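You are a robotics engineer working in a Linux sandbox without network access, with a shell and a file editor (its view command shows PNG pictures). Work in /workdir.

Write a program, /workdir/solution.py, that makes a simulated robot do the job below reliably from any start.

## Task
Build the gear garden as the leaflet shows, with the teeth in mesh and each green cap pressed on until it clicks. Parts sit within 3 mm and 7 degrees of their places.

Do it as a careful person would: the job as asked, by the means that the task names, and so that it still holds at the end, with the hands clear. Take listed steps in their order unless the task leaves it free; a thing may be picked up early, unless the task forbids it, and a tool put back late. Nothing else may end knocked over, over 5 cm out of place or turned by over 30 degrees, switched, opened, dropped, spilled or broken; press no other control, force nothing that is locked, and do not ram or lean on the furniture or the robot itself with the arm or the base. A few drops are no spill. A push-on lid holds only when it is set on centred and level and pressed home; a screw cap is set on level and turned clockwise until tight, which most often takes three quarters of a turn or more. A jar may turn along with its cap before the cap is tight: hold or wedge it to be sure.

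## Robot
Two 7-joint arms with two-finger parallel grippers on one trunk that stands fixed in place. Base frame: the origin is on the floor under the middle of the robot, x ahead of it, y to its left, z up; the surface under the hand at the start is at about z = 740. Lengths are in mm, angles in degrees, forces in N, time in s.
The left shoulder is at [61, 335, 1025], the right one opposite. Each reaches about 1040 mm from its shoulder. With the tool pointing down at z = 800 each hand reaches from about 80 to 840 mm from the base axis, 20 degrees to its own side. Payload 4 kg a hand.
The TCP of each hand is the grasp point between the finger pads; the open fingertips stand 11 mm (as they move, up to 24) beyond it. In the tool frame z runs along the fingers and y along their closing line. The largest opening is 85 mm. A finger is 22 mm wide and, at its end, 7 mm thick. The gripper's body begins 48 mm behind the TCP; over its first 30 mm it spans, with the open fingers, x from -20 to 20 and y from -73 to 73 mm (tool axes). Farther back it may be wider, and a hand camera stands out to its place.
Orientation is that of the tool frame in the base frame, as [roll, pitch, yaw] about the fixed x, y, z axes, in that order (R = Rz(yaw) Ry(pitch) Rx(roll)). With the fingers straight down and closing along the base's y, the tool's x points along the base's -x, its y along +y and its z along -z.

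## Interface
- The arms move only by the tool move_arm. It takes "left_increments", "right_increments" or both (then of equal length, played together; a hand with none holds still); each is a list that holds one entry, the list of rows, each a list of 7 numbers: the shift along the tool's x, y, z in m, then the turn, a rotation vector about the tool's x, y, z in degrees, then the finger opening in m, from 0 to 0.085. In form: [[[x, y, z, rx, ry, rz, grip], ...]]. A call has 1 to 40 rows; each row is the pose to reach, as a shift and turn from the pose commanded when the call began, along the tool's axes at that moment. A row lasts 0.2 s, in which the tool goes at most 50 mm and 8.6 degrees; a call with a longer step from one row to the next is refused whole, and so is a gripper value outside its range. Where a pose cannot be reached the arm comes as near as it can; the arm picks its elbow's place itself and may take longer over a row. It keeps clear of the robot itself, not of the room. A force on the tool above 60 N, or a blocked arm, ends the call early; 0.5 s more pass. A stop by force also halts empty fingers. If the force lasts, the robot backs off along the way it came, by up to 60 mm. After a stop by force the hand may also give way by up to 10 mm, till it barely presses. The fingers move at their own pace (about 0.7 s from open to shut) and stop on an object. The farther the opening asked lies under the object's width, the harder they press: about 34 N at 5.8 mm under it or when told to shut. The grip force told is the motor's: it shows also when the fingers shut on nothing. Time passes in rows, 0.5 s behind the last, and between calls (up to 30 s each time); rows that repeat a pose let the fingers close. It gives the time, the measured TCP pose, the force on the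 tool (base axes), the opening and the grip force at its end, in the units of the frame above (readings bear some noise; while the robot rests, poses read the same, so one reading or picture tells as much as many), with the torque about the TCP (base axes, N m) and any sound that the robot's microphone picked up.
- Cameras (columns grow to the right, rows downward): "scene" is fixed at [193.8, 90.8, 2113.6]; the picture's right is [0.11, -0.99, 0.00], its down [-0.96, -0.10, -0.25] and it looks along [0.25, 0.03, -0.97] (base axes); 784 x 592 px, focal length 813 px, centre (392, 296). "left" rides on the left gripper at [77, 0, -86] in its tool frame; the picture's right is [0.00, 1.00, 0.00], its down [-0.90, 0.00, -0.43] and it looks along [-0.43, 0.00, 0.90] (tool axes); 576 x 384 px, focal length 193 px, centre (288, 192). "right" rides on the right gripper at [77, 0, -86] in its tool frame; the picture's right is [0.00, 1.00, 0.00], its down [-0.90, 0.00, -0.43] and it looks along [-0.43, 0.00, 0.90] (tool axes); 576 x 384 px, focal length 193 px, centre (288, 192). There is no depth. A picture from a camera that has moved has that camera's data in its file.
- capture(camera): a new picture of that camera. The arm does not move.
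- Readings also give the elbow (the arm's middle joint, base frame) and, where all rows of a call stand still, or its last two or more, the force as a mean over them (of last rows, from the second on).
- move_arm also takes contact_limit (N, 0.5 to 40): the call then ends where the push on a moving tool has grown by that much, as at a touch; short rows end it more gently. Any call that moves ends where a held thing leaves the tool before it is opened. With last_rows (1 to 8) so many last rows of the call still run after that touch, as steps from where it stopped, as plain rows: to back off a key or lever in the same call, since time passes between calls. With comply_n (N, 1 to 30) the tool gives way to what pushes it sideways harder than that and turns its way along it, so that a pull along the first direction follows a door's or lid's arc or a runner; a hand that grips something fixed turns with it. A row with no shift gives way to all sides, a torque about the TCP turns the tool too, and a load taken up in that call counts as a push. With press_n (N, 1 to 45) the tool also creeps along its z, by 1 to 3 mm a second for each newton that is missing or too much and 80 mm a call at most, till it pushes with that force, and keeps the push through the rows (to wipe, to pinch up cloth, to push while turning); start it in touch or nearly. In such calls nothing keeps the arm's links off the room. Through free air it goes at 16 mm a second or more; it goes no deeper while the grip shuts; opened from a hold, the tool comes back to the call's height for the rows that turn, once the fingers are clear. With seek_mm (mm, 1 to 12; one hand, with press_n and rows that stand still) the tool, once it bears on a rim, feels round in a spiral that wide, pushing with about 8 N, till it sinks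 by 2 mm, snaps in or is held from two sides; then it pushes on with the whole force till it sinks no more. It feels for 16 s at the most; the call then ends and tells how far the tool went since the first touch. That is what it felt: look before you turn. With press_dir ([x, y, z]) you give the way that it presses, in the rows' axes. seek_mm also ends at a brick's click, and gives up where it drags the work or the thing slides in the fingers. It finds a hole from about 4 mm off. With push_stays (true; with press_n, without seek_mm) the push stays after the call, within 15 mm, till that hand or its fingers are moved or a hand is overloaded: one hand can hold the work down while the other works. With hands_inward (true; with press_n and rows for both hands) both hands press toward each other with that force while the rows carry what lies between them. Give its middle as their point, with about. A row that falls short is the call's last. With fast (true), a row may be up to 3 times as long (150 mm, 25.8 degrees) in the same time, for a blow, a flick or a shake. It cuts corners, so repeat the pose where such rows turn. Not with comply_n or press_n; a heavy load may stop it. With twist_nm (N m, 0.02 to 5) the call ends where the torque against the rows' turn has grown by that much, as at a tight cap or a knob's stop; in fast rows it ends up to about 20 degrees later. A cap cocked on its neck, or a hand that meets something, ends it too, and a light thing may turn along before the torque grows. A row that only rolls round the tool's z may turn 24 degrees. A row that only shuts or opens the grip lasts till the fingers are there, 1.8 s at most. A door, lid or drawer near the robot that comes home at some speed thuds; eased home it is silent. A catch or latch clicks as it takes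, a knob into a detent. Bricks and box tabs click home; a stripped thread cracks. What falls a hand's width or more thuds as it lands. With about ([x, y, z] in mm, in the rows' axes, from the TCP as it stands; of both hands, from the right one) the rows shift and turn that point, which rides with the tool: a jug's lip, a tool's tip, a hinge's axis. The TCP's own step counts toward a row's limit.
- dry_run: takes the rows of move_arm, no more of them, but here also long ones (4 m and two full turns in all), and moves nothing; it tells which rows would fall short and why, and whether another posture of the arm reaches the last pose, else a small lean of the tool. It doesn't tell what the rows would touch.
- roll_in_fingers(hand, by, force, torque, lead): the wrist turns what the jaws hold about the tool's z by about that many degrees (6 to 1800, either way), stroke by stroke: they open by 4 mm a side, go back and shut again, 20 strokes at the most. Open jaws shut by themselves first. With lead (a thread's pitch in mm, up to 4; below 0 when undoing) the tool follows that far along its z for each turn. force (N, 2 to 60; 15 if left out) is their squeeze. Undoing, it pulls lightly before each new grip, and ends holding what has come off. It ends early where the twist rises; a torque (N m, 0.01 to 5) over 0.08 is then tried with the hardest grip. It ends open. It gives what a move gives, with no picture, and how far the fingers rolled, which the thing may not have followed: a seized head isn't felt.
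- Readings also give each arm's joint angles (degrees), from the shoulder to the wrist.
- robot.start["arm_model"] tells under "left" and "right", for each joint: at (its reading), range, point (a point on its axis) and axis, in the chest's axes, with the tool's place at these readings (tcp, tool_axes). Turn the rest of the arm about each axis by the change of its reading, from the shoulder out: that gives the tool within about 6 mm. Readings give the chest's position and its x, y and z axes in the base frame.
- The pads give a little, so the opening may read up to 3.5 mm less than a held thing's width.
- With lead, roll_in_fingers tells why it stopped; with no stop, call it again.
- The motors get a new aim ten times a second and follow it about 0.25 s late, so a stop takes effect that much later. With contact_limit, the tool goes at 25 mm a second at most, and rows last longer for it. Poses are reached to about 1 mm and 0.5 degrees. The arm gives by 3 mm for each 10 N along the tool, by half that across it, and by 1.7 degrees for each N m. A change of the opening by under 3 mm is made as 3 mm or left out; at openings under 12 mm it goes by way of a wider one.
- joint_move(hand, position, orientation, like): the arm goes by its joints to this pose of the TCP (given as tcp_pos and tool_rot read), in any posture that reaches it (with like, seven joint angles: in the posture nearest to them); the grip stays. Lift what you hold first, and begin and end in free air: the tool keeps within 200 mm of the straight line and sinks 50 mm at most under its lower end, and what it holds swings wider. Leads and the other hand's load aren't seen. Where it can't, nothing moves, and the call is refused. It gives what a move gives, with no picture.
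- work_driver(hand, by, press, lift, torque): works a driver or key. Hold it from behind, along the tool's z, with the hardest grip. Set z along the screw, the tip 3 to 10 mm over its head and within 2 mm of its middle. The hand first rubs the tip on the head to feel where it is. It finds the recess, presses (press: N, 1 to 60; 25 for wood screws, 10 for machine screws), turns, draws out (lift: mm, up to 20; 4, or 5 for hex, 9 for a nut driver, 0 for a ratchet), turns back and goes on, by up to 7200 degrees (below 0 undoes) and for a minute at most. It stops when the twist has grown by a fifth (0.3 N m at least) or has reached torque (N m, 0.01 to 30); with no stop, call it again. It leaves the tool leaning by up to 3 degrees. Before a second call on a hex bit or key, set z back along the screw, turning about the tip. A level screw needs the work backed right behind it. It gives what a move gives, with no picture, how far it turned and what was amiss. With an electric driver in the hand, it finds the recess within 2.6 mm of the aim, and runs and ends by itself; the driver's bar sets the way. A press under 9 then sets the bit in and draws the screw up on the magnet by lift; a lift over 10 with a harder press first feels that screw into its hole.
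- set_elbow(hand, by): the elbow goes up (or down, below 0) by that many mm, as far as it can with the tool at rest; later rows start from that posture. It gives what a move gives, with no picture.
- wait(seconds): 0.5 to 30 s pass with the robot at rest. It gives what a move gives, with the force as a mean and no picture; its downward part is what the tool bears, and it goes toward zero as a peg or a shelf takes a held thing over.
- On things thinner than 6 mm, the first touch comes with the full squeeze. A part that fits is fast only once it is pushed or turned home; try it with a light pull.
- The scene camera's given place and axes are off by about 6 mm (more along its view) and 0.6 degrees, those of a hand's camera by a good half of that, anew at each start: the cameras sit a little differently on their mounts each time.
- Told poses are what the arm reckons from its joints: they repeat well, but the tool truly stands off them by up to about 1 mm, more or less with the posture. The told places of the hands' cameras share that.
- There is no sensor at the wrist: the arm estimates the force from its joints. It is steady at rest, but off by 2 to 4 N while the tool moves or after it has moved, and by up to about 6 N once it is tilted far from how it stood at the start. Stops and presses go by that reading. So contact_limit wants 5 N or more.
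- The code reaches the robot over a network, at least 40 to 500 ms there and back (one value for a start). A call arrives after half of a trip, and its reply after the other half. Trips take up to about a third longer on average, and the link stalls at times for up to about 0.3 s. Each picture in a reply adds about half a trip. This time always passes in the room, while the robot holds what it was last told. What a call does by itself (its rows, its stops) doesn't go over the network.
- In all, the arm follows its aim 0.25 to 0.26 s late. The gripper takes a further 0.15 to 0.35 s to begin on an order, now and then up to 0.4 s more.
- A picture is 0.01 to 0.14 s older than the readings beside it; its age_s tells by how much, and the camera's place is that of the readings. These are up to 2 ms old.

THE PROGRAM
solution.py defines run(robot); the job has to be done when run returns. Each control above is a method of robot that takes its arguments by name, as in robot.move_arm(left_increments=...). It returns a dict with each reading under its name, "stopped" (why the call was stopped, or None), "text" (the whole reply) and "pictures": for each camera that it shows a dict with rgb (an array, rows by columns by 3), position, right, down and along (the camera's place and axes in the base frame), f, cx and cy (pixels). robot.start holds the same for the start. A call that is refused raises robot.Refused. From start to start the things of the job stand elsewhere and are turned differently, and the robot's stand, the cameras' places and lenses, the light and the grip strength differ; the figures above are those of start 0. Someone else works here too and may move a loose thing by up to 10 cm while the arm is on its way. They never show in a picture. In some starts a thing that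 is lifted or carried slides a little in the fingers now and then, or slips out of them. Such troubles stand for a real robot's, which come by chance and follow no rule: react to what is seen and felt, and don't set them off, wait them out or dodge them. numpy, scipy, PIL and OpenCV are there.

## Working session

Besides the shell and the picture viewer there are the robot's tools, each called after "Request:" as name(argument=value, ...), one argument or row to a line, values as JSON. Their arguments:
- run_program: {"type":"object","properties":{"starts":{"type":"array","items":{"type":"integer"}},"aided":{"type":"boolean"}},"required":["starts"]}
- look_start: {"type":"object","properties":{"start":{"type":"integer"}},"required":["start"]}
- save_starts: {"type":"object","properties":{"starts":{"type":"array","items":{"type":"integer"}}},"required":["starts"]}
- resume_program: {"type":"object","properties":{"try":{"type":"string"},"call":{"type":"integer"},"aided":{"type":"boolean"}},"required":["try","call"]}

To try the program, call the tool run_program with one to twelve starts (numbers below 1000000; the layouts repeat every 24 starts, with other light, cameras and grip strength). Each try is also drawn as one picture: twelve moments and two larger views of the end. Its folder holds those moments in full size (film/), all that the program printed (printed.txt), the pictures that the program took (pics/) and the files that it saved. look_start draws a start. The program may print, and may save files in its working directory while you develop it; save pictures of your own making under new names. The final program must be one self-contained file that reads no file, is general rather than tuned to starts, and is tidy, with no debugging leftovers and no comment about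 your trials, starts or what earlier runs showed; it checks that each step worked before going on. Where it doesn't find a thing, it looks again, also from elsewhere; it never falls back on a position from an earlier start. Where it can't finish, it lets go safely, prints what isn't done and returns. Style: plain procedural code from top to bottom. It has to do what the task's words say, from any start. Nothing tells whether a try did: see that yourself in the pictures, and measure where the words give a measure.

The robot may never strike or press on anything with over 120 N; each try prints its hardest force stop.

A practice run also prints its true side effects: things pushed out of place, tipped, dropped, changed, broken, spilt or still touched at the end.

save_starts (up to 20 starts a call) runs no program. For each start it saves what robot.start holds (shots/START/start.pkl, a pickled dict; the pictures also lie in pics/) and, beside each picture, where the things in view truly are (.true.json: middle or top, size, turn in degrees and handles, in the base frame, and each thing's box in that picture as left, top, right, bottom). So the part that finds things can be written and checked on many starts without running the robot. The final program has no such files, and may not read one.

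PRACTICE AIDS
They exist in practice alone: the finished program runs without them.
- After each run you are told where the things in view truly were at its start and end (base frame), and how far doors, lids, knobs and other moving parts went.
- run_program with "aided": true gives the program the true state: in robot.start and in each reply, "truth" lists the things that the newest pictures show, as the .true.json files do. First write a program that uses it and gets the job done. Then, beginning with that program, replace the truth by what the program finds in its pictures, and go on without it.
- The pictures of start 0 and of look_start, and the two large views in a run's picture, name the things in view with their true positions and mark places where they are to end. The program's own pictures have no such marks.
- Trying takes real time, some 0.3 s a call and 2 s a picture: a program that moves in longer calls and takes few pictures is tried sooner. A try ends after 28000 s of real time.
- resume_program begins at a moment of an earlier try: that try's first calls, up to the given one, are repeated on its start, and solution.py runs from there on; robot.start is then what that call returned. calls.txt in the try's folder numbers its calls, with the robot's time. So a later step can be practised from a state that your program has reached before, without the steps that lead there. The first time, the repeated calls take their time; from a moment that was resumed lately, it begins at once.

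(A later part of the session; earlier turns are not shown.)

```bash
cd /workdir && cat src/g_find.py
```

```text
# ---------------------------------------------------------------- finding things

def tint_of(colours):
    logs = np.log(np.asarray(colours, np.float32) + 8)
    return logs[..., :2] - logs[..., 1:]


def painted(view, kind):
    """Which pixels are nearer to this paint than to any other; the daisy and the mat differ in brightness only."""
    if "paints" not in view:
        tint = tint_of(cv2.GaussianBlur(smooth(view), (0, 0), 0.8))
        names = [name for name in PAINT if name != "daisy"]
        view["paints"] = names, np.argmin([np.square(tint - tint_of(PAINT[name])).sum(-1) for name in names], 0).astype(np.uint8)
    names, nearest = view["paints"]
    if kind not in ("daisy", "mat"):
        return nearest == names.index(kind)
    bright = smooth(view).min(-1)
    if kind == "mat":
        return (nearest == names.index("mat")) & (bright < 150)
    darkest = cv2.erode(cv2.blur(bright, (9, 9)), np.ones((51, 51)))
    return (nearest == names.index("mat")) & (bright > np.minimum(2.2 * darkest + 20, 160))


def share_seen_as(views, kind, points):
    """For each point, the share of the nearby views that show this paint there; -1 where none shows the point."""
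    votes, count = np.zeros(points.shape[:-1]), np.zeros(points.shape[:-1])
    for view in views:
        near = np.linalg.norm((points - view["at"])[..., :2], axis=-1) < view["at"][2] - state["table"] + 10
        weight = in_sight(view, points[near])
        votes[near] += weight * sample(painted(view, kind).astype(np.float32), project(view, points[near]))
        count[near] += weight
    return np.where(count > 0, votes / np.maximum(count, 1), -1)


def patches(mask, points, closing, opening):
    """The corners of a rectangle round each patch of the mask that is wider than the opening (in cells)."""
    mask = cv2.morphologyEx(mask.astype(np.uint8), cv2.MORPH_CLOSE, np.ones((closing, closing)))
    labels, count = ndimage.label(cv2.morphologyEx(mask, cv2.MORPH_OPEN, np.ones((opening, opening))))
    cells = sorted((points[labels == label][:, :2].astype(np.float32) for label in range(1, count + 1)), key=len)
    return [cv2.boxPoints(cv2.minAreaRect(patch)).astype(float) for patch in cells[::-1]]


def side_lengths(corners):
    return np.linalg.norm(corners - np.roll(corners, 1, 0), axis=1)


def best_box(gain, row, column):
    """The rows and the columns of the rectangle round a cell that takes in the most gain."""
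    box = [slice(row - 40, row + 40), slice(column - 70, column + 70)]
    for axis in (0, 1, 0, 1):
        box[axis], middle = slice(None), (row, column)[axis]
        total = np.cumsum(gain[tuple(box)].sum(1 - axis))
        box[axis] = slice(total[:middle].argmin() + 1, middle + total[middle:].argmax() + 1)
    return tuple(box)


def find_blocks(views):
    """Finds the big things that the hands have to keep off: the mat, the board, the rack and the leaflet."""
    table, board = state["table"], state["board"]
    corners = np.array([[1, 1, 0], [1, -1, 0], [-1, -1, 0], [-1, 1, 0]]) * [*BOARD_SIZE, 0] / 2
    blocks = [((board[0] + corners @ board[1].T)[:, :2], board[0][2])]
    cells = grid_points((-350, -600), (420, 600), -BOARD_HEIGHT, 2.0)
    points = board[0] + cells @ board[1].T
    beside_board = np.any(np.abs(cells[..., :2]) > np.array(BOARD_SIZE) / 2 + 6, -1)
    paper = (share_seen_as(views, "daisy", points) > 0.55) & (cells[..., 0] > BOARD_SIZE[0] / 2 + 20)
    dark = share_seen_as(views, "mat", points)
    mat = best_box(np.where(beside_board & ~paper & (dark >= 0), np.sign(dark - 0.5), 0), 350 // 2, 600 // 2)
    blocks.append((points[mat][[0, 0, -1, -1], [0, -1, -1, 0], :2], table + MAT_HEIGHT))
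    wood = share_seen_as(views, "axle", points + RACK_HEIGHT * UP) * beside_board
    for corners in patches(wood[mat][2:-2, 2:-2] > 0.9, points[mat][2:-2, 2:-2], 1, 7):
        short, long = sorted(np.diff(corners[:3], axis=0), key=np.linalg.norm)
        if np.linalg.norm(short) > 50:
            blocks.append((corners, table + MAT_HEIGHT + RACK_HEIGHT))
            state["rack_holes"] += [np.r_[corners.mean(0) + hole @ unit([short, long]), blocks[-1][1]] for hole in RACK_HOLES]
    for corners in patches(paper & (share_seen_as(views, "axle", points) < 0.5), points, 3, 3):
        if side_lengths(corners).max() > 200:
            behind = cv2.convexHull(np.concatenate([corners, corners + [200, 0]]).astype(np.float32))[:, 0]
            blocks += [(behind + [height * np.tan(np.radians(LEAFLET_LEAN)), 0], table + MAT_HEIGHT + height + 20)
                       for height in np.arange(0, LEAFLET_HEIGHT, 20)]
    for side in (-1, 1):
        unseen = np.array([[-600, 0], [600, 0], [600, 600], [-600, 600]]) + [0, WORK_AREA_HALF_WIDTH]
        blocks.append((board[0][:2] + unseen * [1, side], table + 60))
    state["blocks"] = blocks


def slopes_of(view, kind):
    """The direction of the sharp edge at each pixel, as long as the edge is clear (up to one)."""
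    if view.get("slopes_of") != kind:
        image = paint_image(view, kind)
        image = cv2.GaussianBlur(image, (0, 0), 0.7) - (kind in PROFILE) * cv2.GaussianBlur(image, (0, 0), 3.5)
        slopes = np.stack([cv2.Sobel(image, -1, 1, 0), cv2.Sobel(image, -1, 0, 1)], -1) / 8
        if kind in PROFILE:
            strongest = np.square(slopes).sum(-1).argmax(-1)
            slopes = 1.6 * np.take_along_axis(slopes, strongest[..., None, None], 2)[:, :, 0]
        slopes /= smooth(view).max(-1, keepdims=True) + 30
        view.update(slopes_of=kind, slopes=slopes / (np.linalg.norm(slopes, axis=-1, keepdims=True) + 0.025))
    return view["slopes"]


def hint_image(view, kind):
    """How much each pixel's surroundings look like a part of this kind: its paint or, for wood, its corners."""
    grain = (view["at"][2] - state["table"]) / view["f"]
    size = 4.2 if kind in PROFILE else 11.0
    hint = cv2.GaussianBlur(painted(view, kind).astype(np.float32), (0, 0), size / grain)
    if kind in ("axle", "daisy"):
        x, y = np.moveaxis(slopes_of(view, kind), -1, 0) * (hint > 0.25)
        xx, xy, yy = (cv2.GaussianBlur(v, (0, 0), 1.6 * size / grain) for v in (x * x, x * y, y * y))
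        hint = 4.5 * ((xx + yy) / 2 - np.hypot((xx - yy) / 2, xy))
    return hint


def seeds(views, kind, low, high):
    """Places where the pictures agree on a hint of such a part, the likeliest first."""
    points = grid_points(low, high, 0, 3.0) + UP * (state["table"] + np.array([10.0, 22.0, 38.0]))[:, None, None, None]
    total, count = np.zeros(points.shape[:-1]), np.zeros(points.shape[:-1])
    doubt = 0.2 if kind in GEAR_ON_HOLE else 0.03
    for view in views:
        near = np.linalg.norm((points - view["at"])[..., :2], axis=-1) < view["at"][2] - state["table"]
        weight = in_sight(view, points[near]) / np.linalg.norm(points[near] - view["at"], axis=-1) ** 2
        total[near] += weight * np.log(sample(hint_image(view, kind), project(view, points[near])) + doubt)
        count[near] += weight
    hint = np.where(count > 0, np.exp(total / np.maximum(count, 1e-12)) - doubt, 0).max(0)
    peaks = (hint > (0.15 if kind in GEAR_ON_HOLE else 0.25)) & (hint == ndimage.maximum_filter(hint, 7))
    return points[1][peaks][np.argsort(-hint[peaks])]


@cache
def resting_ways(kind):
    """Axes that a loose part may have, each with the height of its middle over the point that it rests on."""
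    if kind in PROFILE:
        tilts, step = ((65, 82, 100, 117), 8) if kind == "axle" else ((90, 118, 150), 15)
        ways = [np.eye(3)] + [turn([180, 0, 0])] * (kind == "cap")
        ways += [turn(UP * yaw) @ turn([0, tilt, 0]) for tilt in tilts for yaw in range(0, 360, step)]
    else:
        leans = [np.zeros(3)] + [tilt * level(yaw) for tilt in (15, 30) for yaw in range(0, 360, 45)]
        ways = [turn(lean) @ turn(UP * 360 * phase / 5 / TEETH[kind]) for lean in leans for phase in range(5)]
    return [(axes, -np.min((surface(kind) - UP * HEIGHT[kind] / 2) @ axes[2])) for axes in ways]


def near_paint(view, kind):
    """The pixels at which a turned part's middle may show; light wood is often burnt out."""
    if kind == "cap":
        return cv2.dilate(painted(view, kind).astype(np.uint8), np.ones((11, 11)))
    return cv2.dilate((painted(view, kind) | (view["rgb"][..., 0] > 245)).astype(np.uint8), np.ones((5, 5)))


def likely_poses(kind, place, views, ground, taken):
    """Tries all ways of resting at all spots near the place, and gives the best few poses."""
    spots = grid_points(place[:2] - 18, place[:2] + 18.1, 0, 1.6 if kind in PROFILE else 2.0).reshape(-1, 3)
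    levels = np.unique(ground[map_cells(grid_points(place[:2] - 36, place[:2] + 37, 0, 4.0))])
    by_a_seat = np.linalg.norm((hole_places(state["board"]) - place)[:, :2], axis=1).min() < 15
    paints = [near_paint(view, kind) for view in views if kind in PROFILE]
    trials, centres_at = [], {}
    for axes, rest in resting_ways(kind):
        lifts = [0.0] if axes[2, 2] < 0.99 or kind == "cap" else [0.0, -PEG_LENGTH] if kind == "axle" else [0.0, 6.0, 12.0]
        feet = [z + lift for z in levels for lift in lifts if -1 < z + lift - state["table"] < 60]
        if by_a_seat and axes[2, 2] > 0.99:
            feet.append(state["board"][0][2] + SEAT_LEVEL[kind])
        heights = tuple(round(z + rest) for z in feet)
        if heights not in centres_at:
            centres = (spots + UP * np.array(heights)[:, None, None]).reshape(-1, 3)
            for view, paint in zip(views, paints):
                centres = centres[(sample(paint, project(view, centres)) > 0) | ~in_sight(view, centres)]
            for other in taken:
                centres = centres[np.linalg.norm(centres - other, axis=1) > 11]
            centres_at[heights] = centres, [np.rint(project(view, centres)).astype(np.int32) for view in views]
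        centres, centre_pixels = centres_at[heights]
        if len(centres) == 0:
            continue
        middle = centres.mean(0)
        total, count = np.zeros(len(centres)), 0
        for view, shifts in zip(views, centre_pixels):
            points, across = (values[::2] for values in outline(kind, pose_about(kind, middle, axes), view["at"]))
            shown = in_sight(view, points)
            pixels = project(view, points[shown])
            normals = unit(project(view, points[shown] + across[shown]) - pixels) @ [-1, 1j]
            slopes = slopes_of(view, kind).view(np.complex64)
            stride = [1, slopes.shape[1]]
            cells = (shifts @ stride)[:, None] + np.rint(pixels - project(view, middle)).astype(int) @ stride
            match = (slopes.take(cells, mode="clip") * normals.astype(np.complex64)).real
            total += np.square(match if kind in PROFILE else np.maximum(match, 0)).sum(1)
            count += len(pixels)
        trials.append((total.max() / (count + 10), pose_about(kind, centres[total.argmax()], axes)))
    chosen = []
    for _, pose in sorted(trials, key=lambda trial: -trial[0]):
        if len(chosen) < 6 and all(angle_between(pose[1][:, 2], other[1][:, 2]) > 20 or
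                                   np.linalg.norm(pose[0] - other[0]) > 8 for other in chosen):
            chosen.append(pose)
    return chosen


def best_views(views, place, count=4):
    """The nearest views of a place, if possible all from one hand."""
    ring = place + circle(20, 0, 16)
    ranked = sorted(((np.linalg.norm(view["at"] - place) * (3 - 2 * in_sight(view, ring).mean()), i)
                     for i, view in enumerate(views) if in_sight(view, ring).mean() > 0.5))
    ranked = sorted((far + 70 * (views[i]["hand"] != views[ranked[0][1]]["hand"]), i) for far, i in ranked)
    return [views[i] for _, i in ranked[:count]]


def knob_forward(pose, views):
    """The red gear's pose, turned by whole teeth so that the knob stands on its x axis."""
    turns = [pose[1] @ turn(UP * 360 * i / TEETH["red"]) for i in range(TEETH["red"])]
    knobs = np.array([pose[0] + np.array([[KNOB_AT, 0, z] for z in np.arange(GEAR_BODY + 4, KNOB_TOP, 3.0)]) @ axes.T
                      for axes in turns])
    votes = sum((sample(painted(view, "axle").astype(np.float32), project(view, knobs)) - 0.5) * in_sight(view, knobs)
                for view in views)
    return pose[0], turns[votes.sum(1).argmax()]


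def paint_share(kind, pose, views, heights):
    """How much of what should be the part's paint has that colour in the pictures."""
    points = np.array([[0.0, 0.0, z] for z in np.arange(4.0, HEIGHT[kind] - 2, 3.0)])
    if kind not in PROFILE:
        points = rim_corners(kind)[:-1:3] * [0.62, 0.62, 1]
    points = pose[0] + points @ pose[1].T
    votes = [sample(painted(view, kind).astype(np.float32), project(view, points))[
        in_sight(view, points) & in_the_open(points, view["at"], heights)] for view in views]
    votes = np.concatenate(votes)
    return float(votes.mean()) if len(votes) else 0.0


def step_support(pose, views, heights):
    """How well the pictures show the edges across an axle, which a mere wooden ledge does not have."""
    found = filter(None, (edge_offsets(view, "axle", pose, 1.25, heights) for view in views))
    matches = [match for _, across, offset, clearness, grain in found
               for match in (clearness * np.exp(-(offset / grain / 0.9) ** 2))[abs(across @ pose[1][:, 2]) > 0.5]]
    return sum(matches) / max(len(matches), 8)


def off_the_ground(kind, pose, heights):
    """How far a turned part would be sunk into the ground, or afloat.

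    An upright one may be held up by a hole or a tip; a lying axle cannot rest on its collar alone."""
    points = pose[0] + surface(kind)[::7] @ pose[1].T
    cells = map_cells(points + circle(4, 0, 3)[:, None])
    gaps = points[:, 2] - heights[cells]
    if tilt_of(pose) < 30:
        return gaps.min() - dict(axle=8.0, cap=2.5)[kind]
    bearing = abs(surface(kind)[::7, 2] - COLLAR_TOP) > 10 * (kind == "axle")
    return max(np.max(height_map(with_parts=False)[cells].min(0) - points[:, 2]), gaps[:, bearing].min())


def credit(kind, pose, support, views, heights):
    """The support of a fit, lowered if the paint is wrong, if a lying axle shows no steps, or if it could not rest so."""
    if kind == "axle" and tilt_of(pose) > 30:
        support = min(support, 1.3 * step_support(pose, views, heights))
    if kind == "cap" and round(tilt_of(pose)) not in CAP_RESTS:
        support *= 0.85
    if kind in PROFILE:
        support /= 1 + (max(off_the_ground(kind, pose, heights) - 1.5, 0) / 4) ** 2
    return support * min(1.0, 0.4 + paint_share(kind, pose, views, heights))


def socket_votes(pose, views):
    """Above zero if the pictures show a cap's dark socket in the end that is taken for its foot, below zero if not."""
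    votes = []
    for view, (level_of_end, sign) in product(views, ((0.0, 1), (HEIGHT["cap"], -1))):
        middle, ring = (pose[0] + circle(radius, level_of_end, 1.5) @ pose[1].T for radius in (1.2, 6.5))
        if sign * unit(middle[0] - view["at"]) @ pose[1][:, 2] > 0.4 and in_sight(view, ring).all():
            inner, outer = (sample(smooth(view), project(view, points))[:, 1] for points in (middle, ring))
            votes.append(sign if inner.min() < 0.62 * np.percentile(outer, 30) else -sign)
    return sum(votes) / max(len(votes), 1)


def fit_at_tilt(kind, pose, tilt, views, heights):
    axis = turn(UP * heading(pose[1][:, 2])) @ turn([0, tilt, 0]) @ UP
    pose = pose_about(kind, centre_of(kind, pose), turn(swing(pose[1][:, 2], axis)) @ pose[1])
    return fit_pose(kind, pose, views, heights, (2.0, 1.5, 1.25), (3, 3, 3, 1e-3, 1e-3, 10))


def settle(kind, pose, views, heights):
    """Fits a pose freely, then gives it the exact tilt in which it seems to rest."""
    pose, support = fit_pose(kind, pose, views, heights)
    tilt = min(CAP_RESTS, key=lambda rest: abs(tilt_of(pose) - rest)) if kind == "cap" else 0
    if abs(tilt_of(pose) - tilt) < dict(axle=5, cap=20).get(kind, 3):
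        return fit_at_tilt(kind, pose, tilt, views, heights)
    return pose, support


def refine(kind, pose, views, heights):
    """The best fit near a pose, with the red gear's knob and a cap's socket the right way round."""
    slides = (0, -4, 4) if kind == "axle" and tilt_of(pose) > 30 else (0,)
    pose, support = max((settle(kind, (pose[0] + slide * pose[1][:, 2], pose[1]), views, heights) for slide in slides),
                        key=lambda fit: fit[1])
    if kind == "axle" and abs(tilt_of(pose) - LYING_TILT[kind]) < 20:
        on_the_level = fit_at_tilt(kind, pose, LYING_TILT[kind], views, heights)
        if credit(kind, *on_the_level, views, heights) > credit(kind, pose, support, views, heights) - 0.04:
            return on_the_level
    if kind == "cap":
        flipped = settle(kind, pose_about(kind, centre_of(kind, pose), pose[1] @ turn([180, 0, 0])), views, heights)
        return max((pose, support), flipped, key=lambda fit: fit[1] + 0.2 * socket_votes(fit[0], views)
                   + 0.25 * (round(tilt_of(fit[0])) in CAP_RESTS))
    return knob_forward(pose, views) if kind == "red" else pose, support


def part_near(kind, place, views, ground, heights, taken):
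    """The best fit of such a part near a place, with its support."""
    views = best_views(views, place)
    fits = [refine(kind, pose, views, heights) for pose in likely_poses(kind, place, views[:3], ground, taken)] if views else []
    best = (0.0, None)
    for pose, support in fits:
        points = pose[0] + surface(kind)[::7] @ pose[1].T
        sunk = np.mean(points[:, 2] < heights[map_cells(points)] - 4)
        if sunk < 0.3 and all(np.linalg.norm(centre_of(kind, pose) - other) > 9 for other in taken):
            shown = max(in_sight(view, points).mean() for view in views)
            support = credit(kind, pose, support, views, heights) * min(1.0, shown / 0.9)
            best = max(best, (support, pose), key=lambda fit: fit[0])
    return best
```

```bash
cd /workdir && cat src/h_plan.py
```

```text
# ---------------------------------------------------------------- choosing how to move a part

def box_points(low, high, pitch):
    ticks = [np.linspace(a, b, int(np.ceil((b - a) / pitch)) + 1) for a, b in zip(low, high)]
    points = np.stack(np.meshgrid(*ticks), -1).reshape(-1, 3)
    return points[np.any((points == low) | (points == high), 1)]


@cache
def hand_points(closed, opened):
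    """Points on the fingers as they sweep between two openings and, wider apart, on the rest of the hand."""
    tip, half = tip_depth(closed), opened / 2
    finger = np.concatenate([box_points((-width, closed / 2, tip - back), (width, half + thickness, tip - front), 2.5)
                             for width, thickness, front, back in FINGER_BLOCKS])
    links = [((-20, -min(half + thickness, 73), tip - back), (20, min(half + thickness, 73), tip - front))
             for thickness, front, back in ((28, 37, 46), (38, 46, 72))]
    body = np.concatenate([box_points(low, high, 8.0) for low, high in (*links, *HAND_BOXES)])
    return np.concatenate([finger, finger * [1, -1, 1]]), body


def widened(heights, by):
    shape = cv2.MORPH_ELLIPSE if by < 10 else cv2.MORPH_RECT
    return cv2.dilate(heights, cv2.getStructuringElement(shape, (2 * by + 1, 2 * by + 1)))


def distance_from(taken):
    return cv2.distanceTransform((~taken).astype(np.uint8), cv2.DIST_L2, 5)


def room_without(parts, at_a_pinch=False):
    """For the fingers and for the rest of the hand: levels to stay above, each with the cost of going under it."""
    heights = height_map(without=parts)
    fingers = [(0, -1, np.inf), (1, 0.8, 5)] if at_a_pinch else [(1, 0.8, np.inf)]
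    body = [(5, 1, np.inf), (8, 3, 5)] if at_a_pinch else [(8, 3, np.inf)]
    return [[(widened(heights, by) + over, cost) for by, over, cost in margins]
            for margins in (fingers + [(3, 0.8, 2), (5, 2.5, 0.6)], body + [(10, 8, 1), (14, 14, 0.6)])]


def is_clear(pose):
    """Whether a hand in this pose keeps well off the tall things."""
    points = pose[0] + hand_points(0.0, 85.0)[1] @ pose[1].T
    return "tall" not in state or bool(np.all(points[:, 2] > state["tall"][map_cells(points)]))


def crowding(pose, closed, opened, room):
    total = 0.0
    for points, levels in zip(hand_points(closed, opened), room):
        points = pose[0] + points @ pose[1].T
        points = points[points[:, 2] < state["table"] + LEAFLET_HEIGHT]
        cells = map_cells(points)
        for heights, cost in levels[::-1]:
            if np.all(points[:, 2] > heights[cells]):
                break
            total += cost
        if total == np.inf:
            break
    return total


def side_grasp(kind, pitch, aside, margin):
    """The tool pose at that angle to a part's axis that has the most of the axis between the pads, and how much that is.

    The fingers' corners stay the margin away from the end that the part stands on."""
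    width, _, low, high = HOLD[kind]
    axes, corner = tool_axes(0, pitch), 11 * abs(np.sin(np.radians(pitch))) + margin
    if abs(pitch) < 85 or kind == "axle":
        levels = np.arange(low + corner * (0.8 if kind == "daisy" else 1), high + 12, 0.5)
    else:
        levels = np.arange(HEIGHT[kind] - corner * (abs(pitch) > 95), -5, -0.5)
    tips = levels[:, None] * UP + [aside, 0, 0]
    on_pad = (np.arange(low + 0.25, high, 0.5)[:, None] * UP - tips[:, None]) @ axes
    grip = np.clip(np.minimum(11 - abs(on_pad[..., 0]), -on_pad[..., 2]) / 3, 0, 1).sum(1) / 2
    return (tips[grip > grip.max() - 0.01].mean(0) - tip_depth(width) * axes[:, 2], axes), grip.max()


def makeshift_grasps(kind):
    """Ways to take a part from an awkward spot: the daisy slantwise, a cap by its ends, an axle by collar, tip or peg."""
    ways, anywhere = [], (0, 3, -3, 6, -6)
    for side in (1, -1):
        for pitch in (15, 22, 30, 38) * (kind == "daisy"):
            axes, width = tool_axes(0, side * pitch), HOLD[kind][0]
            yield 5 + pitch / 8, pitch, (axes @ [11 * side, 0, -tip_depth(width)] + [-9 * side, 0, 1.5], axes), width
        if kind == "cap":
            ways.append((90, turn([90 * side, 0, 0]) @ TOOL_DOWN, HEIGHT[kind] / 2, HEIGHT[kind], anywhere))
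        if kind == "axle":
            ways += [(pitch, tool_axes(0, side * pitch), height, width, asides) for pitches, height, width, asides in (
                (range(75, 146, 10), COLLAR_TOP - 2, 2 * COLLAR_RADIUS, anywhere),
                (range(75, 106, 10), 46.5, 6.0, [8.5 * side]), (range(85, 126, 10), 6.0, 7.8, [-8.5 * side])) for pitch in pitches]
    for pitch, axes, height, width, asides in ways:
        for depth, aside in product((7, 4.5, 2.5), asides):
            pose = UP * height + axes @ [aside, 0, depth - tip_depth(width)], axes
            yield 4 + abs(aside) / 6 + 10 / depth, pitch, pose, width


def tooth_grasp(kind, pitch, side, margin):
    """The tool pose that pinches the two teeth beside a gear's x axis; a positive pitch leans the hand over the gear."""
    width, _, low, high = HOLD[kind]
    lean = turn([0, -pitch, 0])
    tip = 11 * lean[:, 0] + UP * (low + margin + 22 * max(-lean[2, 0], 0))
    tip[0] += PINCH_AT[kind] + (high - low - margin) * max(np.tan(np.radians(pitch)), 0)
    return tip + tip_depth(width) * lean[:, 2], lean @ tool_axes(side)


@cache
def grasps(kind):
    """Ways to hold a part, the cheapest first: cost, angle to its axis, tool pose in its frame, width between the pads."""
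    if kind in PINCH_AT:
        return sorted(((1 + max(pitch / 10, -pitch / 4) + margin + 3 * (side == 0), abs(pitch),
                        tooth_grasp(kind, pitch, side, margin), HOLD[kind][0])
                       for pitch, side, margin in product(range(-20, 26, 5), (0, 180), (0, 2))), key=lambda grasp: grasp[0])
    limit, found = dict(axle=100, cap=180, daisy=10)[kind], []
    for pitch, aside in product(range(-limit, limit + 1, 5), np.arange(-7.5, 7.6, 1.5) if kind in PROFILE else [0.0]):
        if kind == "axle":
            margins = (0, 6, 12) if abs(pitch) > 85 else (0,)
        else:
            margins = (0, 2, 4) if kind == "daisy" else (2.5, 0.5) if 30 < abs(pitch) < 85 else (3, 1)
        for rank, margin in enumerate(margins):
            pose, grip = side_grasp(kind, pitch, aside, margin)
            if grip > (5.5 if kind == "axle" else 3.2):
                cost = abs(pitch) / (40 if kind in PROFILE else 15) + 12 / grip + abs(aside) / 12 + 1.2 * rank
                found.append((cost, abs(pitch), pose, HOLD[kind][0]))
    return sorted(found + list(makeshift_grasps(kind)), key=lambda grasp: grasp[0])


def spins(angles):
    return Rotation.from_euler("z", np.reshape(angles, (-1, 1)), degrees=True).as_matrix()


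@cache
def grasp_spins(kind):
    """The turns about its axis from which a part may be taken: with two teeth to a side, away from the knob, or any."""
    if kind in PROFILE:
        return spins(np.arange(0, 360, 10))
    gaps = (np.arange(TEETH[kind]) + 0.5) * 360 / TEETH[kind]
    return spins(gaps[abs(gaps - 180) < 110] if kind == "red" else gaps)


def squared_up(kind, pose):
    """A turned part's pose with its y axis level; the spin about its own axis means nothing."""
    if kind not in PROFILE:
        return pose
    return pose[0], turn(UP * heading(pose[1][:, 2])) @ turn([0, tilt_of(pose), 0])


def pose_costs(hand, poses, lift):
    """How awkward it is for the arm to come down to each of these poses from that much higher."""
    effort = np.maximum(strain(hand, poses), strain(hand, raised(poses, lift)))
    lean = np.degrees(np.arccos(np.clip(-poses[1][:, 2, 2], -1, 1)))
    roll = np.degrees(np.arcsin(np.clip(abs(poses[1][:, 2, 1]), 0, 1)))
    change = np.sqrt(np.maximum(3 - np.sum(poses[1] * state[hand]["aim"][1], (1, 2)), 0))
    costs = 2.5 * effort ** 2 + lean / 50 + roll / 5 + abs(posture(hand, poses)[2]) / 400 + change / 6
    for position, axes in state[hand]["shunned"]:
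        costs += 4 * ((np.linalg.norm(poses[0] - position, axis=1) < 30) & (np.sum(poses[1] * axes, (1, 2)) > 2.8))
    return np.where((effort < 1) & (lean < 72) & (roll < 17), costs, np.inf)


def best_pose(hand, kind, targets, turns, grasp, width, room, limit=np.inf):
    """The cheapest tool pose that holds a part at one of the targets, turned about its axis in one of the ways.

    Gives its cost, the pose, the opening that clears the part and the target's number; or None."""
    axes = np.concatenate([target[1] @ turns for target in targets])
    poses = compose((np.repeat([target[0] for target in targets], len(turns), 0), axes), grasp)
    bottom = min(min(target[0][2], centre_of(kind, target)[2] - 10) for target in targets)
    costs = pose_costs(hand, poses, state["table"] + TRAVEL_HEIGHT - bottom)
    best = None
    for i in np.argsort(costs):
        pose = poses[0][i], poses[1][i]
        for play, most_roll, extra in ((5.0, 0.3, 0.0), (3.2, 0.15, 1.0), (1.8, 0.05, 3.0)):
            if costs[i] + extra < limit and abs(pose[1][2, 1]) < most_roll:
                cost = costs[i] + extra + crowding(pose, width, width + 2 * play, room)
                if cost < limit and is_clear(pose):
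                    best, limit = dict(cost=cost, pose=pose, opening=width + 2 * play, target=i // len(turns)), cost
    return best


def best_place(hand, kind, goal, grasp, width, room, limit=np.inf):
    """A goal has poses, which are given in the board's frame, and the turns that a part may have in them."""
    targets = [compose(state[hand]["board"], pose) for pose in goal["poses"]]
    return best_pose(hand, kind, targets, goal["turns"], grasp, width, room, limit)


def failures_at(place, hands=HANDS):
    """How often work has gone wrong with a part at this place."""
    return sum(hand in hands and np.linalg.norm(place - where) < 15 for hand, where in state["failures"])


def best_plan(kind, pose, goal, room, picks, limit=np.inf):
    """The best hand and grasp for taking a part from its pose to the goal, or None. `picks` remembers the grasps tried."""
    pose, best = squared_up(kind, pose), None
    tilt, tilt_after = tilt_of(pose), tilt_of(goal["poses"][0])
    for hand in HANDS:
        extra = 0.4 * (hand != state["busy"]) + min(1.5 * failures_at(centre_of(kind, pose), [hand]), 4)
        for number, (cost, pitch, grasp, width) in enumerate(grasps(kind)):
            cost += extra
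            if cost >= limit:
                break
            if abs(pitch - tilt) > MOST_LEAN[kind] or abs(pitch - tilt_after) > MOST_LEAN[kind]:
                continue
            if (hand, number) not in picks:
                picks[hand, number] = best_pose(hand, kind, [pose], grasp_spins(kind), grasp, width, room)
            pick = picks[hand, number]
            if pick and cost + pick["cost"] < limit:
                held = compose(invert(pose), pick["pose"])
                place = best_place(hand, kind, goal, held, width, room, limit - cost - pick["cost"])
                if place:
                    limit = cost + pick["cost"] + place["cost"]
                    best = dict(cost=limit, hand=hand, goal=goal, width=width, grasp=held, pick=pick, place=place)
    return best


def seated(kind):
    return [part for part in state["parts"] if part["kind"] == kind and part["hole"] is not None]


def loose(kind):
    return [part for part in state["parts"] if part["kind"] == kind and part["hole"] is None]


def meshing_yaw(kind):
    """The turn on the board at which a gear's teeth fall between those of its neighbour; None for the first gear."""
    hole = GEAR_ON_HOLE.index(kind)
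    for other in (part for name in GEAR_ON_HOLE for part in seated(name) if abs(part["hole"] - hole) == 1):
        line = heading(HOLES[hole] - HOLES[other["hole"]])
        phase = wrap(heading(state["board"][1].T @ other["pose"][1][:, 0]) - line, 360 / TEETH[other["kind"]])
        return line + 180 + (180 - phase * TEETH[other["kind"]]) / TEETH[kind]
    return None


def seat_pose(kind, hole, yaw=0.0):
    return np.array([*HOLES[hole], SEAT_LEVEL[kind]]), turn(UP * yaw)


def seat_goal(kind):
    """The places on the board that are still open to this kind of part."""
    holes = range(len(HOLES)) if kind in PROFILE else [GEAR_ON_HOLE.index("blue" if kind == "daisy" else kind)]
    holes = [hole for hole in holes if all(part["hole"] != hole for part in seated(kind))]
    yaw = meshing_yaw(kind) if kind in GEAR_ON_HOLE else None
    return dict(holes=holes, poses=[seat_pose(kind, hole, yaw or 0.0) for hole in holes],
                turns=spins(np.arange(0, 360, 10 if yaw is None else 360 / TEETH[kind])))


def free_spots(part):
    """Level places on the mat or the table with the most room round them."""
    heights = height_map(without=[part])
    table, middle = state["table"], state["board"][0]
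    ground = height_map(with_parts=False)
    free = distance_from((heights > ground + 1) | (ground > table + MAT_HEIGHT + 1))
    radius = radius_of(part["kind"]) + 22
    even = widened(ground, int(radius)) + widened(-ground, int(radius)) < 1
    points = grid_points(middle[:2] - [215, 400], middle[:2] + [150, 400], 0, 5.0).reshape(-1, 3)
    points[:, 2] = ground[map_cells(points)]
    points = points[even[map_cells(points)] & (free[map_cells(points)] > radius)]
    merit = np.minimum(free[map_cells(points)], 95) - np.linalg.norm(points - part["pose"][0], axis=1) / 15
    spots = []
    for point in points[np.argsort(-merit)]:
        if len(spots) < 5 and all(np.linalg.norm(point - spot) > 70 for spot in spots):
            spots.append(point)
    return spots


def spot_goal(kind, spots, tilt, yaws=(0,)):
    """Ways to set a part down on the free spots, on its foot or on its side."""
    poses = []
    for spot in spots:
        for yaw in yaws:
            axes = turn(UP * yaw) @ turn([0, tilt, 0])
            rest = -np.min((surface(kind) - UP * HEIGHT[kind] / 2) @ axes[2])
            poses.append(compose(invert(state["board"]), pose_about(kind, spot + UP * rest, axes)))
    return dict(holes=None, poses=poses, turns=spins(np.arange(0, 360, 180 if tilt == SELF_RIGHTING_TILT else 10)))


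def plan_by_stages(part, room, picks):
    """A plan that sets the part down on a free spot, so that it can be taken better from there."""
    kind, spots = part["kind"], free_spots(part)
    if not spots:
        return None
    toppled_cap = kind == "cap" and tilt_of(part["pose"]) > 30
    standing = spot_goal(kind, spots, SELF_RIGHTING_TILT, range(0, 360, 20)) if toppled_cap else spot_goal(kind, spots, 0)
    plan = best_plan(kind, part["pose"], standing, room, picks)
    if kind not in PROFILE or plan and (tilt_of(part["pose"]) < 30 or toppled_cap and plan["cost"] < 13):
        return plan
    onward, plans = seat_goal(kind) if kind == "axle" else standing, []
    for spot in spots:
        for yaw in range(0, 360, 30):
            lying = spot_goal(kind, [spot], LYING_TILT[kind], [yaw])
            first = best_plan(kind, part["pose"], lying, room, picks)
            then = first and best_plan(kind, compose(state["board"], lying["poses"][0]), onward, room, {}, 12)
            if then:
                plans.append((first["cost"] + then["cost"], first))
        if plans:
            return min(plans, key=lambda entry: entry[0])[1]
    return plan


def loose_neighbours(part, within):
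    """The other loose parts near a part, the nearest first."""
    others = [other for other in state["parts"] if other is not part and other["hole"] is None]
    others = [other for other in others if np.linalg.norm(middle_of(other) - middle_of(part)) < within]
    return sorted(others, key=lambda other: np.linalg.norm(middle_of(other) - middle_of(part)))


def in_the_way_of(part):
    """The other loose parts that leave less than a finger's room round a part."""
    return [other for other in loose_neighbours(part, 100)
            if np.linalg.norm(points_on(part, 37)[:, None, :2] - points_on(other, 37)[:, :2], axis=-1).min() < 27]


def covers_seat(part, kind):
    """Whether a loose part lies where one of that kind is to go."""
    seats = hole_places(state["board"])[seat_goal(kind)["holes"], :2]
    return bool(np.any(np.linalg.norm(points_on(part, 37)[:, None, :2] - seats, axis=-1) < radius_of(kind) + 3))


def plan_for(part, clearing):
    """How to bring a part to its seat or, failing a good way to do that, a stage nearer to it; or just out of the way."""
    kind, room, picks, direct = part["kind"], room_without([part]), {}, None
    if not clearing and (kind != "cap" or tilt_of(part["pose"]) < 30):
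        direct = best_plan(kind, part["pose"], seat_goal(kind), room, picks)
    plan = direct if direct and direct["cost"] < 13 else plan_by_stages(part, room, picks) or direct
    return plan and dict(plan, part=part, clearing=clearing)
```

```bash
cd /workdir && cat src/i_look.py
```

```text
# ---------------------------------------------------------------- getting about

def load_points(hand, pose):
    """Points on the hand's load if the hand were in that pose."""
    load = state[hand]["load"]
    position, axes = compose(pose, invert(load["grasp"]))
    return position + surface(load["part"]["kind"])[::11] @ axes.T


def aloft(hand, pose):
    """The pose, lifted if need be so that the hand and its load pass over all the parts."""
    lowest = pose[0][2] + min(np.min(points @ pose[1][2]) for points in hand_points(0.0, 85.0))
    if state[hand]["load"]:
        lowest = min(lowest, load_points(hand, pose)[:, 2].min())
    return raised(pose, max(0.0, state["table"] + TRAVEL_HEIGHT - lowest))


def eased(hand, pose, most_twist):
    """An upright pose near the given one that is easy for the arm."""
    shoulder = state[hand]["shoulder"]
    outward = heading(pose[0] - shoulder)
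    position = shoulder + level(outward) * np.clip(np.linalg.norm((pose[0] - shoulder)[:2]), 430, 560)
    side = outward - np.clip(posture(hand, pose)[2], -most_twist, most_twist)
    return aloft(hand, (position + UP * (pose[0][2] - shoulder[2]), tool_axes(side)))


def ways_between(hand, start, goal):
    """Ways from one pose to another over the parts and clear of the leaflet, the most direct first."""
    start, goal = aloft(hand, start), aloft(hand, goal)
    most = max(1.0, strain(hand, start) + 0.1, strain(hand, goal) + 0.1)
    for stops in ([], [eased(hand, goal, 120)], [eased(hand, start, 120), eased(hand, goal, 120)],
                  [eased(hand, start, 0), eased(hand, goal, 0)]):
        way = [start]
        for stop in stops + [goal]:
            leg = path_between(hand, way[-1], posture(hand, way[-1])[2], stop, 40.0, 7.5)[0]
            way += [aloft(hand, pose) for pose in leg]
        if all(strain(hand, pose) < most and is_clear(pose) for pose in way[1:]):
            yield way


def rise(hand):
    pose = aloft(hand, state[hand]["aim"])
    if pose[0][2] > state[hand]["aim"][0][2] + 1:
        move(hand, raised(state[hand]["aim"], min(15.0, pose[0][2] - state[hand]["aim"][0][2])), pose, step=20.0)


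def way_to(hand, goal):
    """Parks the other hand, lifts this one and gives a way to the goal that the arm can follow; or None."""
    if state["busy"] != hand:
        park(state["busy"])
        state["busy"] = hand
    rise(hand)
    return next((way[1:] for way in ways_between(hand, state[hand]["aim"], goal) if can_follow(hand, way)), None)


def travel(hand, goal, grip=None):
    """Takes the hand to the pose or, if that is low, to travelling height above it."""
    way = way_to(hand, goal)
    if not way:
        raise Trouble("the %s hand has no way to its goal" % hand)
    move(hand, *way, grip=grip)


def park(hand):
    """Takes an empty hand out of the way and straightens out its arm."""
    way = way_to(hand, rest_pose(hand))
    move(hand, *way or [raised(eased(hand, state[hand]["aim"], 175), 120)], grip=85.0)
    reset_posture(hand)


# ---------------------------------------------------------------- looking

def view_from(hand, pose):
    travel(hand, pose, grip=None if state[hand]["load"] else 85.0)
    state[hand]["last_view"] = take_view(hand)
    return state[hand]["last_view"]


def survey_pose(hand, place, height):
    """A pose that has the camera over a place, leaning outwards as far as the reach calls for; or None.

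    Near the shoulder the hand is turned sideways, so that it does not hide what lies under the arm."""
    line = (place - state[hand]["shoulder"]) * [1, 1, 0]
    near, far = np.linalg.norm(line) < 450, place[0] > state["board"][0][0] + 100
    for shift, lean in product(range(0, 160, 20), range(25 if far else 10, 45, 5)):
        spot = place + (shift if near else -shift) * unit(line)
        pose = aloft(hand, camera_pose([*spot[:2], state["table"]], heading(line) - 80 * near * state[hand]["side"], lean, height))
        if strain(hand, pose) < 0.8 and is_clear(pose):
            return pose
    return None


def survey(places, height=SURVEY_HEIGHT):
    """Pictures from over these places, each by the hand on that side."""
    views = []
    for hand in sorted(HANDS, key=lambda hand: hand != state["busy"]):
        for place in places:
            pose = hand_near(place) == hand and survey_pose(hand, place, height)
            if pose and way_to(hand, pose):
                views.append(view_from(hand, pose))
    return views


def table_places(shift=0.0):
    """Places all over the work area, in an order that makes a short tour."""
    rows = (410, 290, 170, 50, -70, -190, -300, -410)
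    return [state["board"][0] + [x - shift, y + shift * np.sign(y), 0]
            for i, y in enumerate(rows) for x in (-175, -20, 135)[::1 if i % 2 else -1]]


def survey_anew():
    """Pictures of the whole work area, each time from other places than the times before."""
    shift, height = FURTHER_SURVEYS[state["surveys"] % len(FURTHER_SURVEYS)]
    state["surveys"] += 1
    return survey(table_places(shift), height)


def viewpoints(hand, target, axes):
    """Poses with these tool axes from which the camera sees a place, each with the way from the place to the camera."""
    ahead, load = level(camera_side(axes)), state[hand]["load"]
    ring, options = target + circle(12 if load else 30, 0, 12), []
    for x, y in grid_points((-100, -60), (61, 61), 0, 20.0).reshape(-1, 3)[:, :2]:
        pose = aloft(hand, (target + x * ahead + y * np.cross(UP, ahead), axes))
        view = place_camera(dict(state[hand]["last_view"], tool=pose, gap=gap_of(hand) if load else 85.0), state[hand]["mount"])
        if in_sight(view, ring).all() and strain(hand, pose) < 0.97 and is_clear(pose):
            if not load or np.linalg.norm(project(view, load_points(hand, pose))[:, None] - project(view, ring), axis=-1).min() > 6:
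                options.append((pose, view["at"] - target))
    return options


def look_poses(hand, target, axes):
    """Two poses with these tool axes that show a place well and from different sides; or None."""
    options = viewpoints(hand, target, axes)
    pairs = [(min(angle_between(a[1], b[1]), 36) - (np.linalg.norm(a[1]) + np.linalg.norm(b[1])) / 5, a[0], b[0])
             for i, a in enumerate(options) for b in options[:i] if angle_between(a[1], b[1]) > 17]
    if not pairs:
        return None
    return sorted(max(pairs, key=lambda pair: pair[0])[1:], key=lambda pose: np.linalg.norm(pose[0] - state[hand]["aim"][0]))


def looking_axes(hand, target):
    return [tool_axes(heading(target - state[hand]["shoulder"]), lean) for lean in (0, 15, 30, 45)]


def look(hand, target, axes):
    """Two close pictures of a place, if possible with the tool turned as it will be for the work there."""
    for turned in [axes] + looking_axes(hand, target):
        poses = look_poses(hand, target, turned)
        if poses and all(way_to(hand, pose) for pose in poses):
            return [view_from(hand, pose) for pose in poses]
    raise Trouble("the %s hand cannot get a look" % hand)


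# ---------------------------------------------------------------- keeping track of the parts

def is_known(part):
    return any(part is other for other in state["parts"])


def forget(part):
    state["lost_at"].append(middle_of(part))
    state["parts"] = [other for other in state["parts"] if other is not part]


def missing(kind, spare=0):
    return max(0, BUILDING_ORDER.count(kind) + spare - sum(part["kind"] == kind for part in state["parts"]))


def is_in_a_gear(place):
    return any(np.linalg.norm(place - middle_of(part)) < MODULE * TEETH[kind] / 2 + 3 for kind in TEETH for part in loose(kind))


def add_parts(kind, places, views, count):
    """Adds up to that many parts that are seen near these places, the clearest first; gives where one showed but faintly."""
    ground, heights = height_map(with_parts=False), height_map()
    taken, faint = [middle_of(part) for part in state["parts"] if part["kind"] == kind], []
    count += len(taken)
    for support, pose in sorted((part_near(kind, place, views, ground, heights, taken) for place in places),
                                key=lambda fit: -fit[0]):
        if support < 0.7 * ENOUGH[kind] or len(taken) == count:
            break
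        centre = centre_of(kind, pose)
        if not is_in_a_gear(centre) and all(np.linalg.norm(centre - other) > 12 for other in taken + faint):
            (taken if support > ENOUGH[kind] else faint).append(centre)
            if support > ENOUGH[kind]:
                state["parts"].append(dict(kind=kind, pose=pose, hole=None, support=support, clicked=False))
    return [(kind, place) for place in faint[:3]]


def find_parts(views, doubted=None):
    """Adds the missing parts that these pictures show to the known ones, and gives the faint hints of further ones.

    Of a doubted kind it looks for one more than is missing."""
    eyes, hints = np.array([view["at"][:2] for view in views]), []
    low, high = eyes.min(0) - 140, eyes.max(0) + 140

    def in_range(places):
        return [place for place in places if np.all((low < place[:2]) & (place[:2] < high))]

    for kind in (*GEAR_ON_HOLE, "daisy", "cap", "axle"):
        spare = int(kind == doubted)
        if missing(kind, spare):
            ground = height_map(with_parts=False)
            places = [place for place in seeds(views, kind, low, high)
                      if ground[map_cells(place)] < state["table"] + 50 and not is_in_a_gear(place)]
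            places = places[:4 + len(views) + 5 * missing(kind, spare)] + in_range(state["rack_holes"]) * (kind == "axle")
            hints += add_parts(kind, places, views, missing(kind, spare))
        if missing(kind, spare):
            huddled = [middle_of(part) + 22 * level(angle) for part in loose(kind) for angle in (45, 135, 225, 315)]
            hints += add_parts(kind, in_range(huddled), views, missing(kind, spare))
    return hints


def refit(part, views):
    """Brings a part's pose up to date; tells whether the pictures bear it out."""
    kind = part["kind"]
    heights = height_map(without=[part] + seated("axle") * (kind != "axle"))
    pose, support = refine(kind, part["pose"], views, heights)
    support = credit(kind, pose, support, views, heights)
    if kind in PROFILE and part["hole"] is None and support < ENOUGH[kind] + 0.15:
        taken = [middle_of(other) for other in state["parts"] if other is not part]
        afresh = part_near(kind, middle_of(part), views, height_map(with_parts=False), heights, taken)
        support, pose = max((support, pose), afresh, key=lambda fit: fit[0])
    if support < 0.85 * ENOUGH[kind]:
        return False
    part.update(pose=pose, support=support)
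    return True


def is_on_seat(part, hole):
    off = middle_of(part) - centre_of(part["kind"], compose(state["board"], seat_pose(part["kind"], hole)))
    lowest = -2.7 if part["kind"] in GEAR_ON_HOLE else -6
    return np.linalg.norm(off[:2]) < 3.0 and lowest < off[2] < 2.8 and tilt_of(part["pose"]) < 7


def note_seated():
    """Counts the loose parts that are seen on an open seat as seated, and drops those that must be mistakes."""
    for part in [part for part in state["parts"] if part["hole"] is None]:
        part["hole"] = next((hole for hole in seat_goal(part["kind"])["holes"] if is_on_seat(part, hole)), None)
        if part["hole"] is not None and part["kind"] in PROFILE:
            part["pose"] = compose(state["board"], seat_pose(part["kind"], part["hole"]))
    state["parts"] = [part for part in state["parts"] if part["hole"] is not None or seat_goal(part["kind"])["holes"]]


def review(part, views):
    """Checks a part and the loose ones round it against new pictures, and finds those that have moved a little."""
    for other in [part] + loose_neighbours(part, 100):
        ring = middle_of(other) + circle(15, 0, 16)
        if (other is part or all(in_sight(view, ring).all() for view in views)) and not refit(other, views):
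            forget(other)
    find_parts(views, part["kind"] if part["kind"] in PROFILE and failures_at(middle_of(part)) else None)
    note_seated()
    if not any(map(missing, BUILDING_ORDER)):
        state["lost_at"] = []


def hand_near(place):
    return "left" if place[1] > state["board"][0][1] - 130 else "right"


def close_views(place):
    """Close pictures of a place by whichever hand can get them; none if neither can."""
    for hand in sorted(HANDS, key=lambda hand: hand != hand_near(place)):
        if any(look_poses(hand, place, axes) for axes in looking_axes(hand, place)):
            return look(hand, place, tool_axes(0))
    return []


def look_again(part):
    views = close_views(middle_of(part)) if is_known(part) else []
    if views:
        review(part, views)


def search(views, doubted=None):
    """Finds the missing parts in pictures from high up, and looks from close by at whatever showed poorly."""
    count = len(state["parts"])
    hints = find_parts(views, doubted) if views else []
    for part in [part for part in state["parts"][count:] if part["support"] < ENOUGH[part["kind"]] + 0.1]:
        look_again(part)
    for kind, place in hints:
        if missing(kind, kind == doubted):
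            add_parts(kind, [place], close_views(place), 1)


def search_for_another(kind):
    """Looks all over the table for one more of a kind, in case one of those known is a mistake."""
    search(survey_anew(), kind)


def still_seated(part, views):
    pose = part["pose"]
    if refit(part, views) and is_on_seat(part, part["hole"]):
        return True
    part["pose"] = pose
    return False


def look_on_seat(kind, hole, views):
    """Adds a part that has come to be on this seat unnoticed."""
    middle = centre_of(kind, compose(state["board"], seat_pose(kind, hole)))
    heights = height_map(without=seated("axle") + [part for part in loose(kind) if np.linalg.norm(middle_of(part) - middle) < 12])
    support, pose = part_near(kind, middle, views, height_map(with_parts=False), heights, [])
    part = dict(kind=kind, pose=pose, hole=None, support=support, clicked=False)
    if support > ENOUGH[kind] + 0.05 and is_on_seat(part, hole):
        state["parts"] = [other for other in state["parts"] if other["kind"] != kind or np.linalg.norm(middle_of(other) - middle) > 12]
        state["parts"].append(part)
        note_seated()


def inspect_board():
    """Looks at each stack from the top down, till a part is seen on its seat; those that are not count as lost."""
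    for hole, place in enumerate(hole_places(state["board"])):
        stack, kind = [part for part in state["parts"] if part["hole"] == hole], next_kind()
        looks = cache(lambda side: look("left", place + 25 * UP, tool_axes(side)))
        if kind and hole in seat_goal(kind)["holes"]:
            look_on_seat(kind, hole, looks(0))
        for part in sorted(stack, key=lambda part: -SEAT_LEVEL[part["kind"]]):
            if any(still_seated(part, looks(side)) for side in (0, 70, -70)):
                break
            forget(part)


def take_stock():
    """Looks for whatever is missing: round the places where it was lost, then all over the table."""
    for place in state["lost_at"][:-4:-1]:
        if any(map(missing, BUILDING_ORDER)):
            search(survey([place + [x, y, 0] for x, y in ((0, 0), (70, -70), (-70, -70), (-70, 70), (70, 70))]))
    for _ in range(2):
        if any(map(missing, BUILDING_ORDER)):
            search(survey_anew())
    state["lost_at"] = []
    note_seated()


def locate_board():
    for y in (120, 330, -60, 480):
        view = view_from("left", camera_pose([620, y, state["table"]], 0, 15, 400))
        board = find_board(view, state["table"] + MAT_HEIGHT + BOARD_HEIGHT)
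        if board:
            return board
    raise Trouble("the board was not found")


def calibration_views(hand, board):
    """Pictures of the board's holes from many sides."""
    target = hole_places(board)[slice(1, 5) if hand == "left" else slice(4, 6)].mean(0)
    outward, views = heading(target - state[hand]["shoulder"]), []
    for side, lean, height in CALIBRATION_POSES:
        poses = [camera_pose(target - back * level(outward), outward + side, lean, height, height * np.tan(np.radians(18 - lean)))
                 for back in range(0, 200, 10)]
        poses = [pose for pose in poses if posture(hand, aloft(hand, pose))[0] < 700]
        views += [view_from(hand, pose) for pose in poses[:1]]
    return views


def set_right(hand):
    """Calibrates a hand's camera and arm by the board's holes; gives pictures of that hand's side of the table."""
    for _ in range(2):
        close = calibration_views(hand, state["board"])
        views = survey([place for place in table_places() if hand_near(place) == hand])
        if calibrate(hand, close + views, state["board"]):
            return views
    raise Trouble("the %s camera could not be set right by the board" % hand)


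def get_bearings():
    """Finds the board, sets both hand cameras right, and finds everything else."""
    state["table"] = TABLE_HEIGHT
    for hand in HANDS:
        reset_posture(hand)
    state["board"] = locate_board()
    views = [state["left"]["last_view"]] + set_right("left") + set_right("right")
    views = [make_view(view["hand"], view["picture"], view["told"], view["gap"]) for view in views]
    find_blocks(views)
    ground = height_map(with_parts=False)
    state["tall"] = widened(ground * (ground > state["table"] + TRAVEL_HEIGHT), 20)
    search(views[1:])
    take_stock()
```

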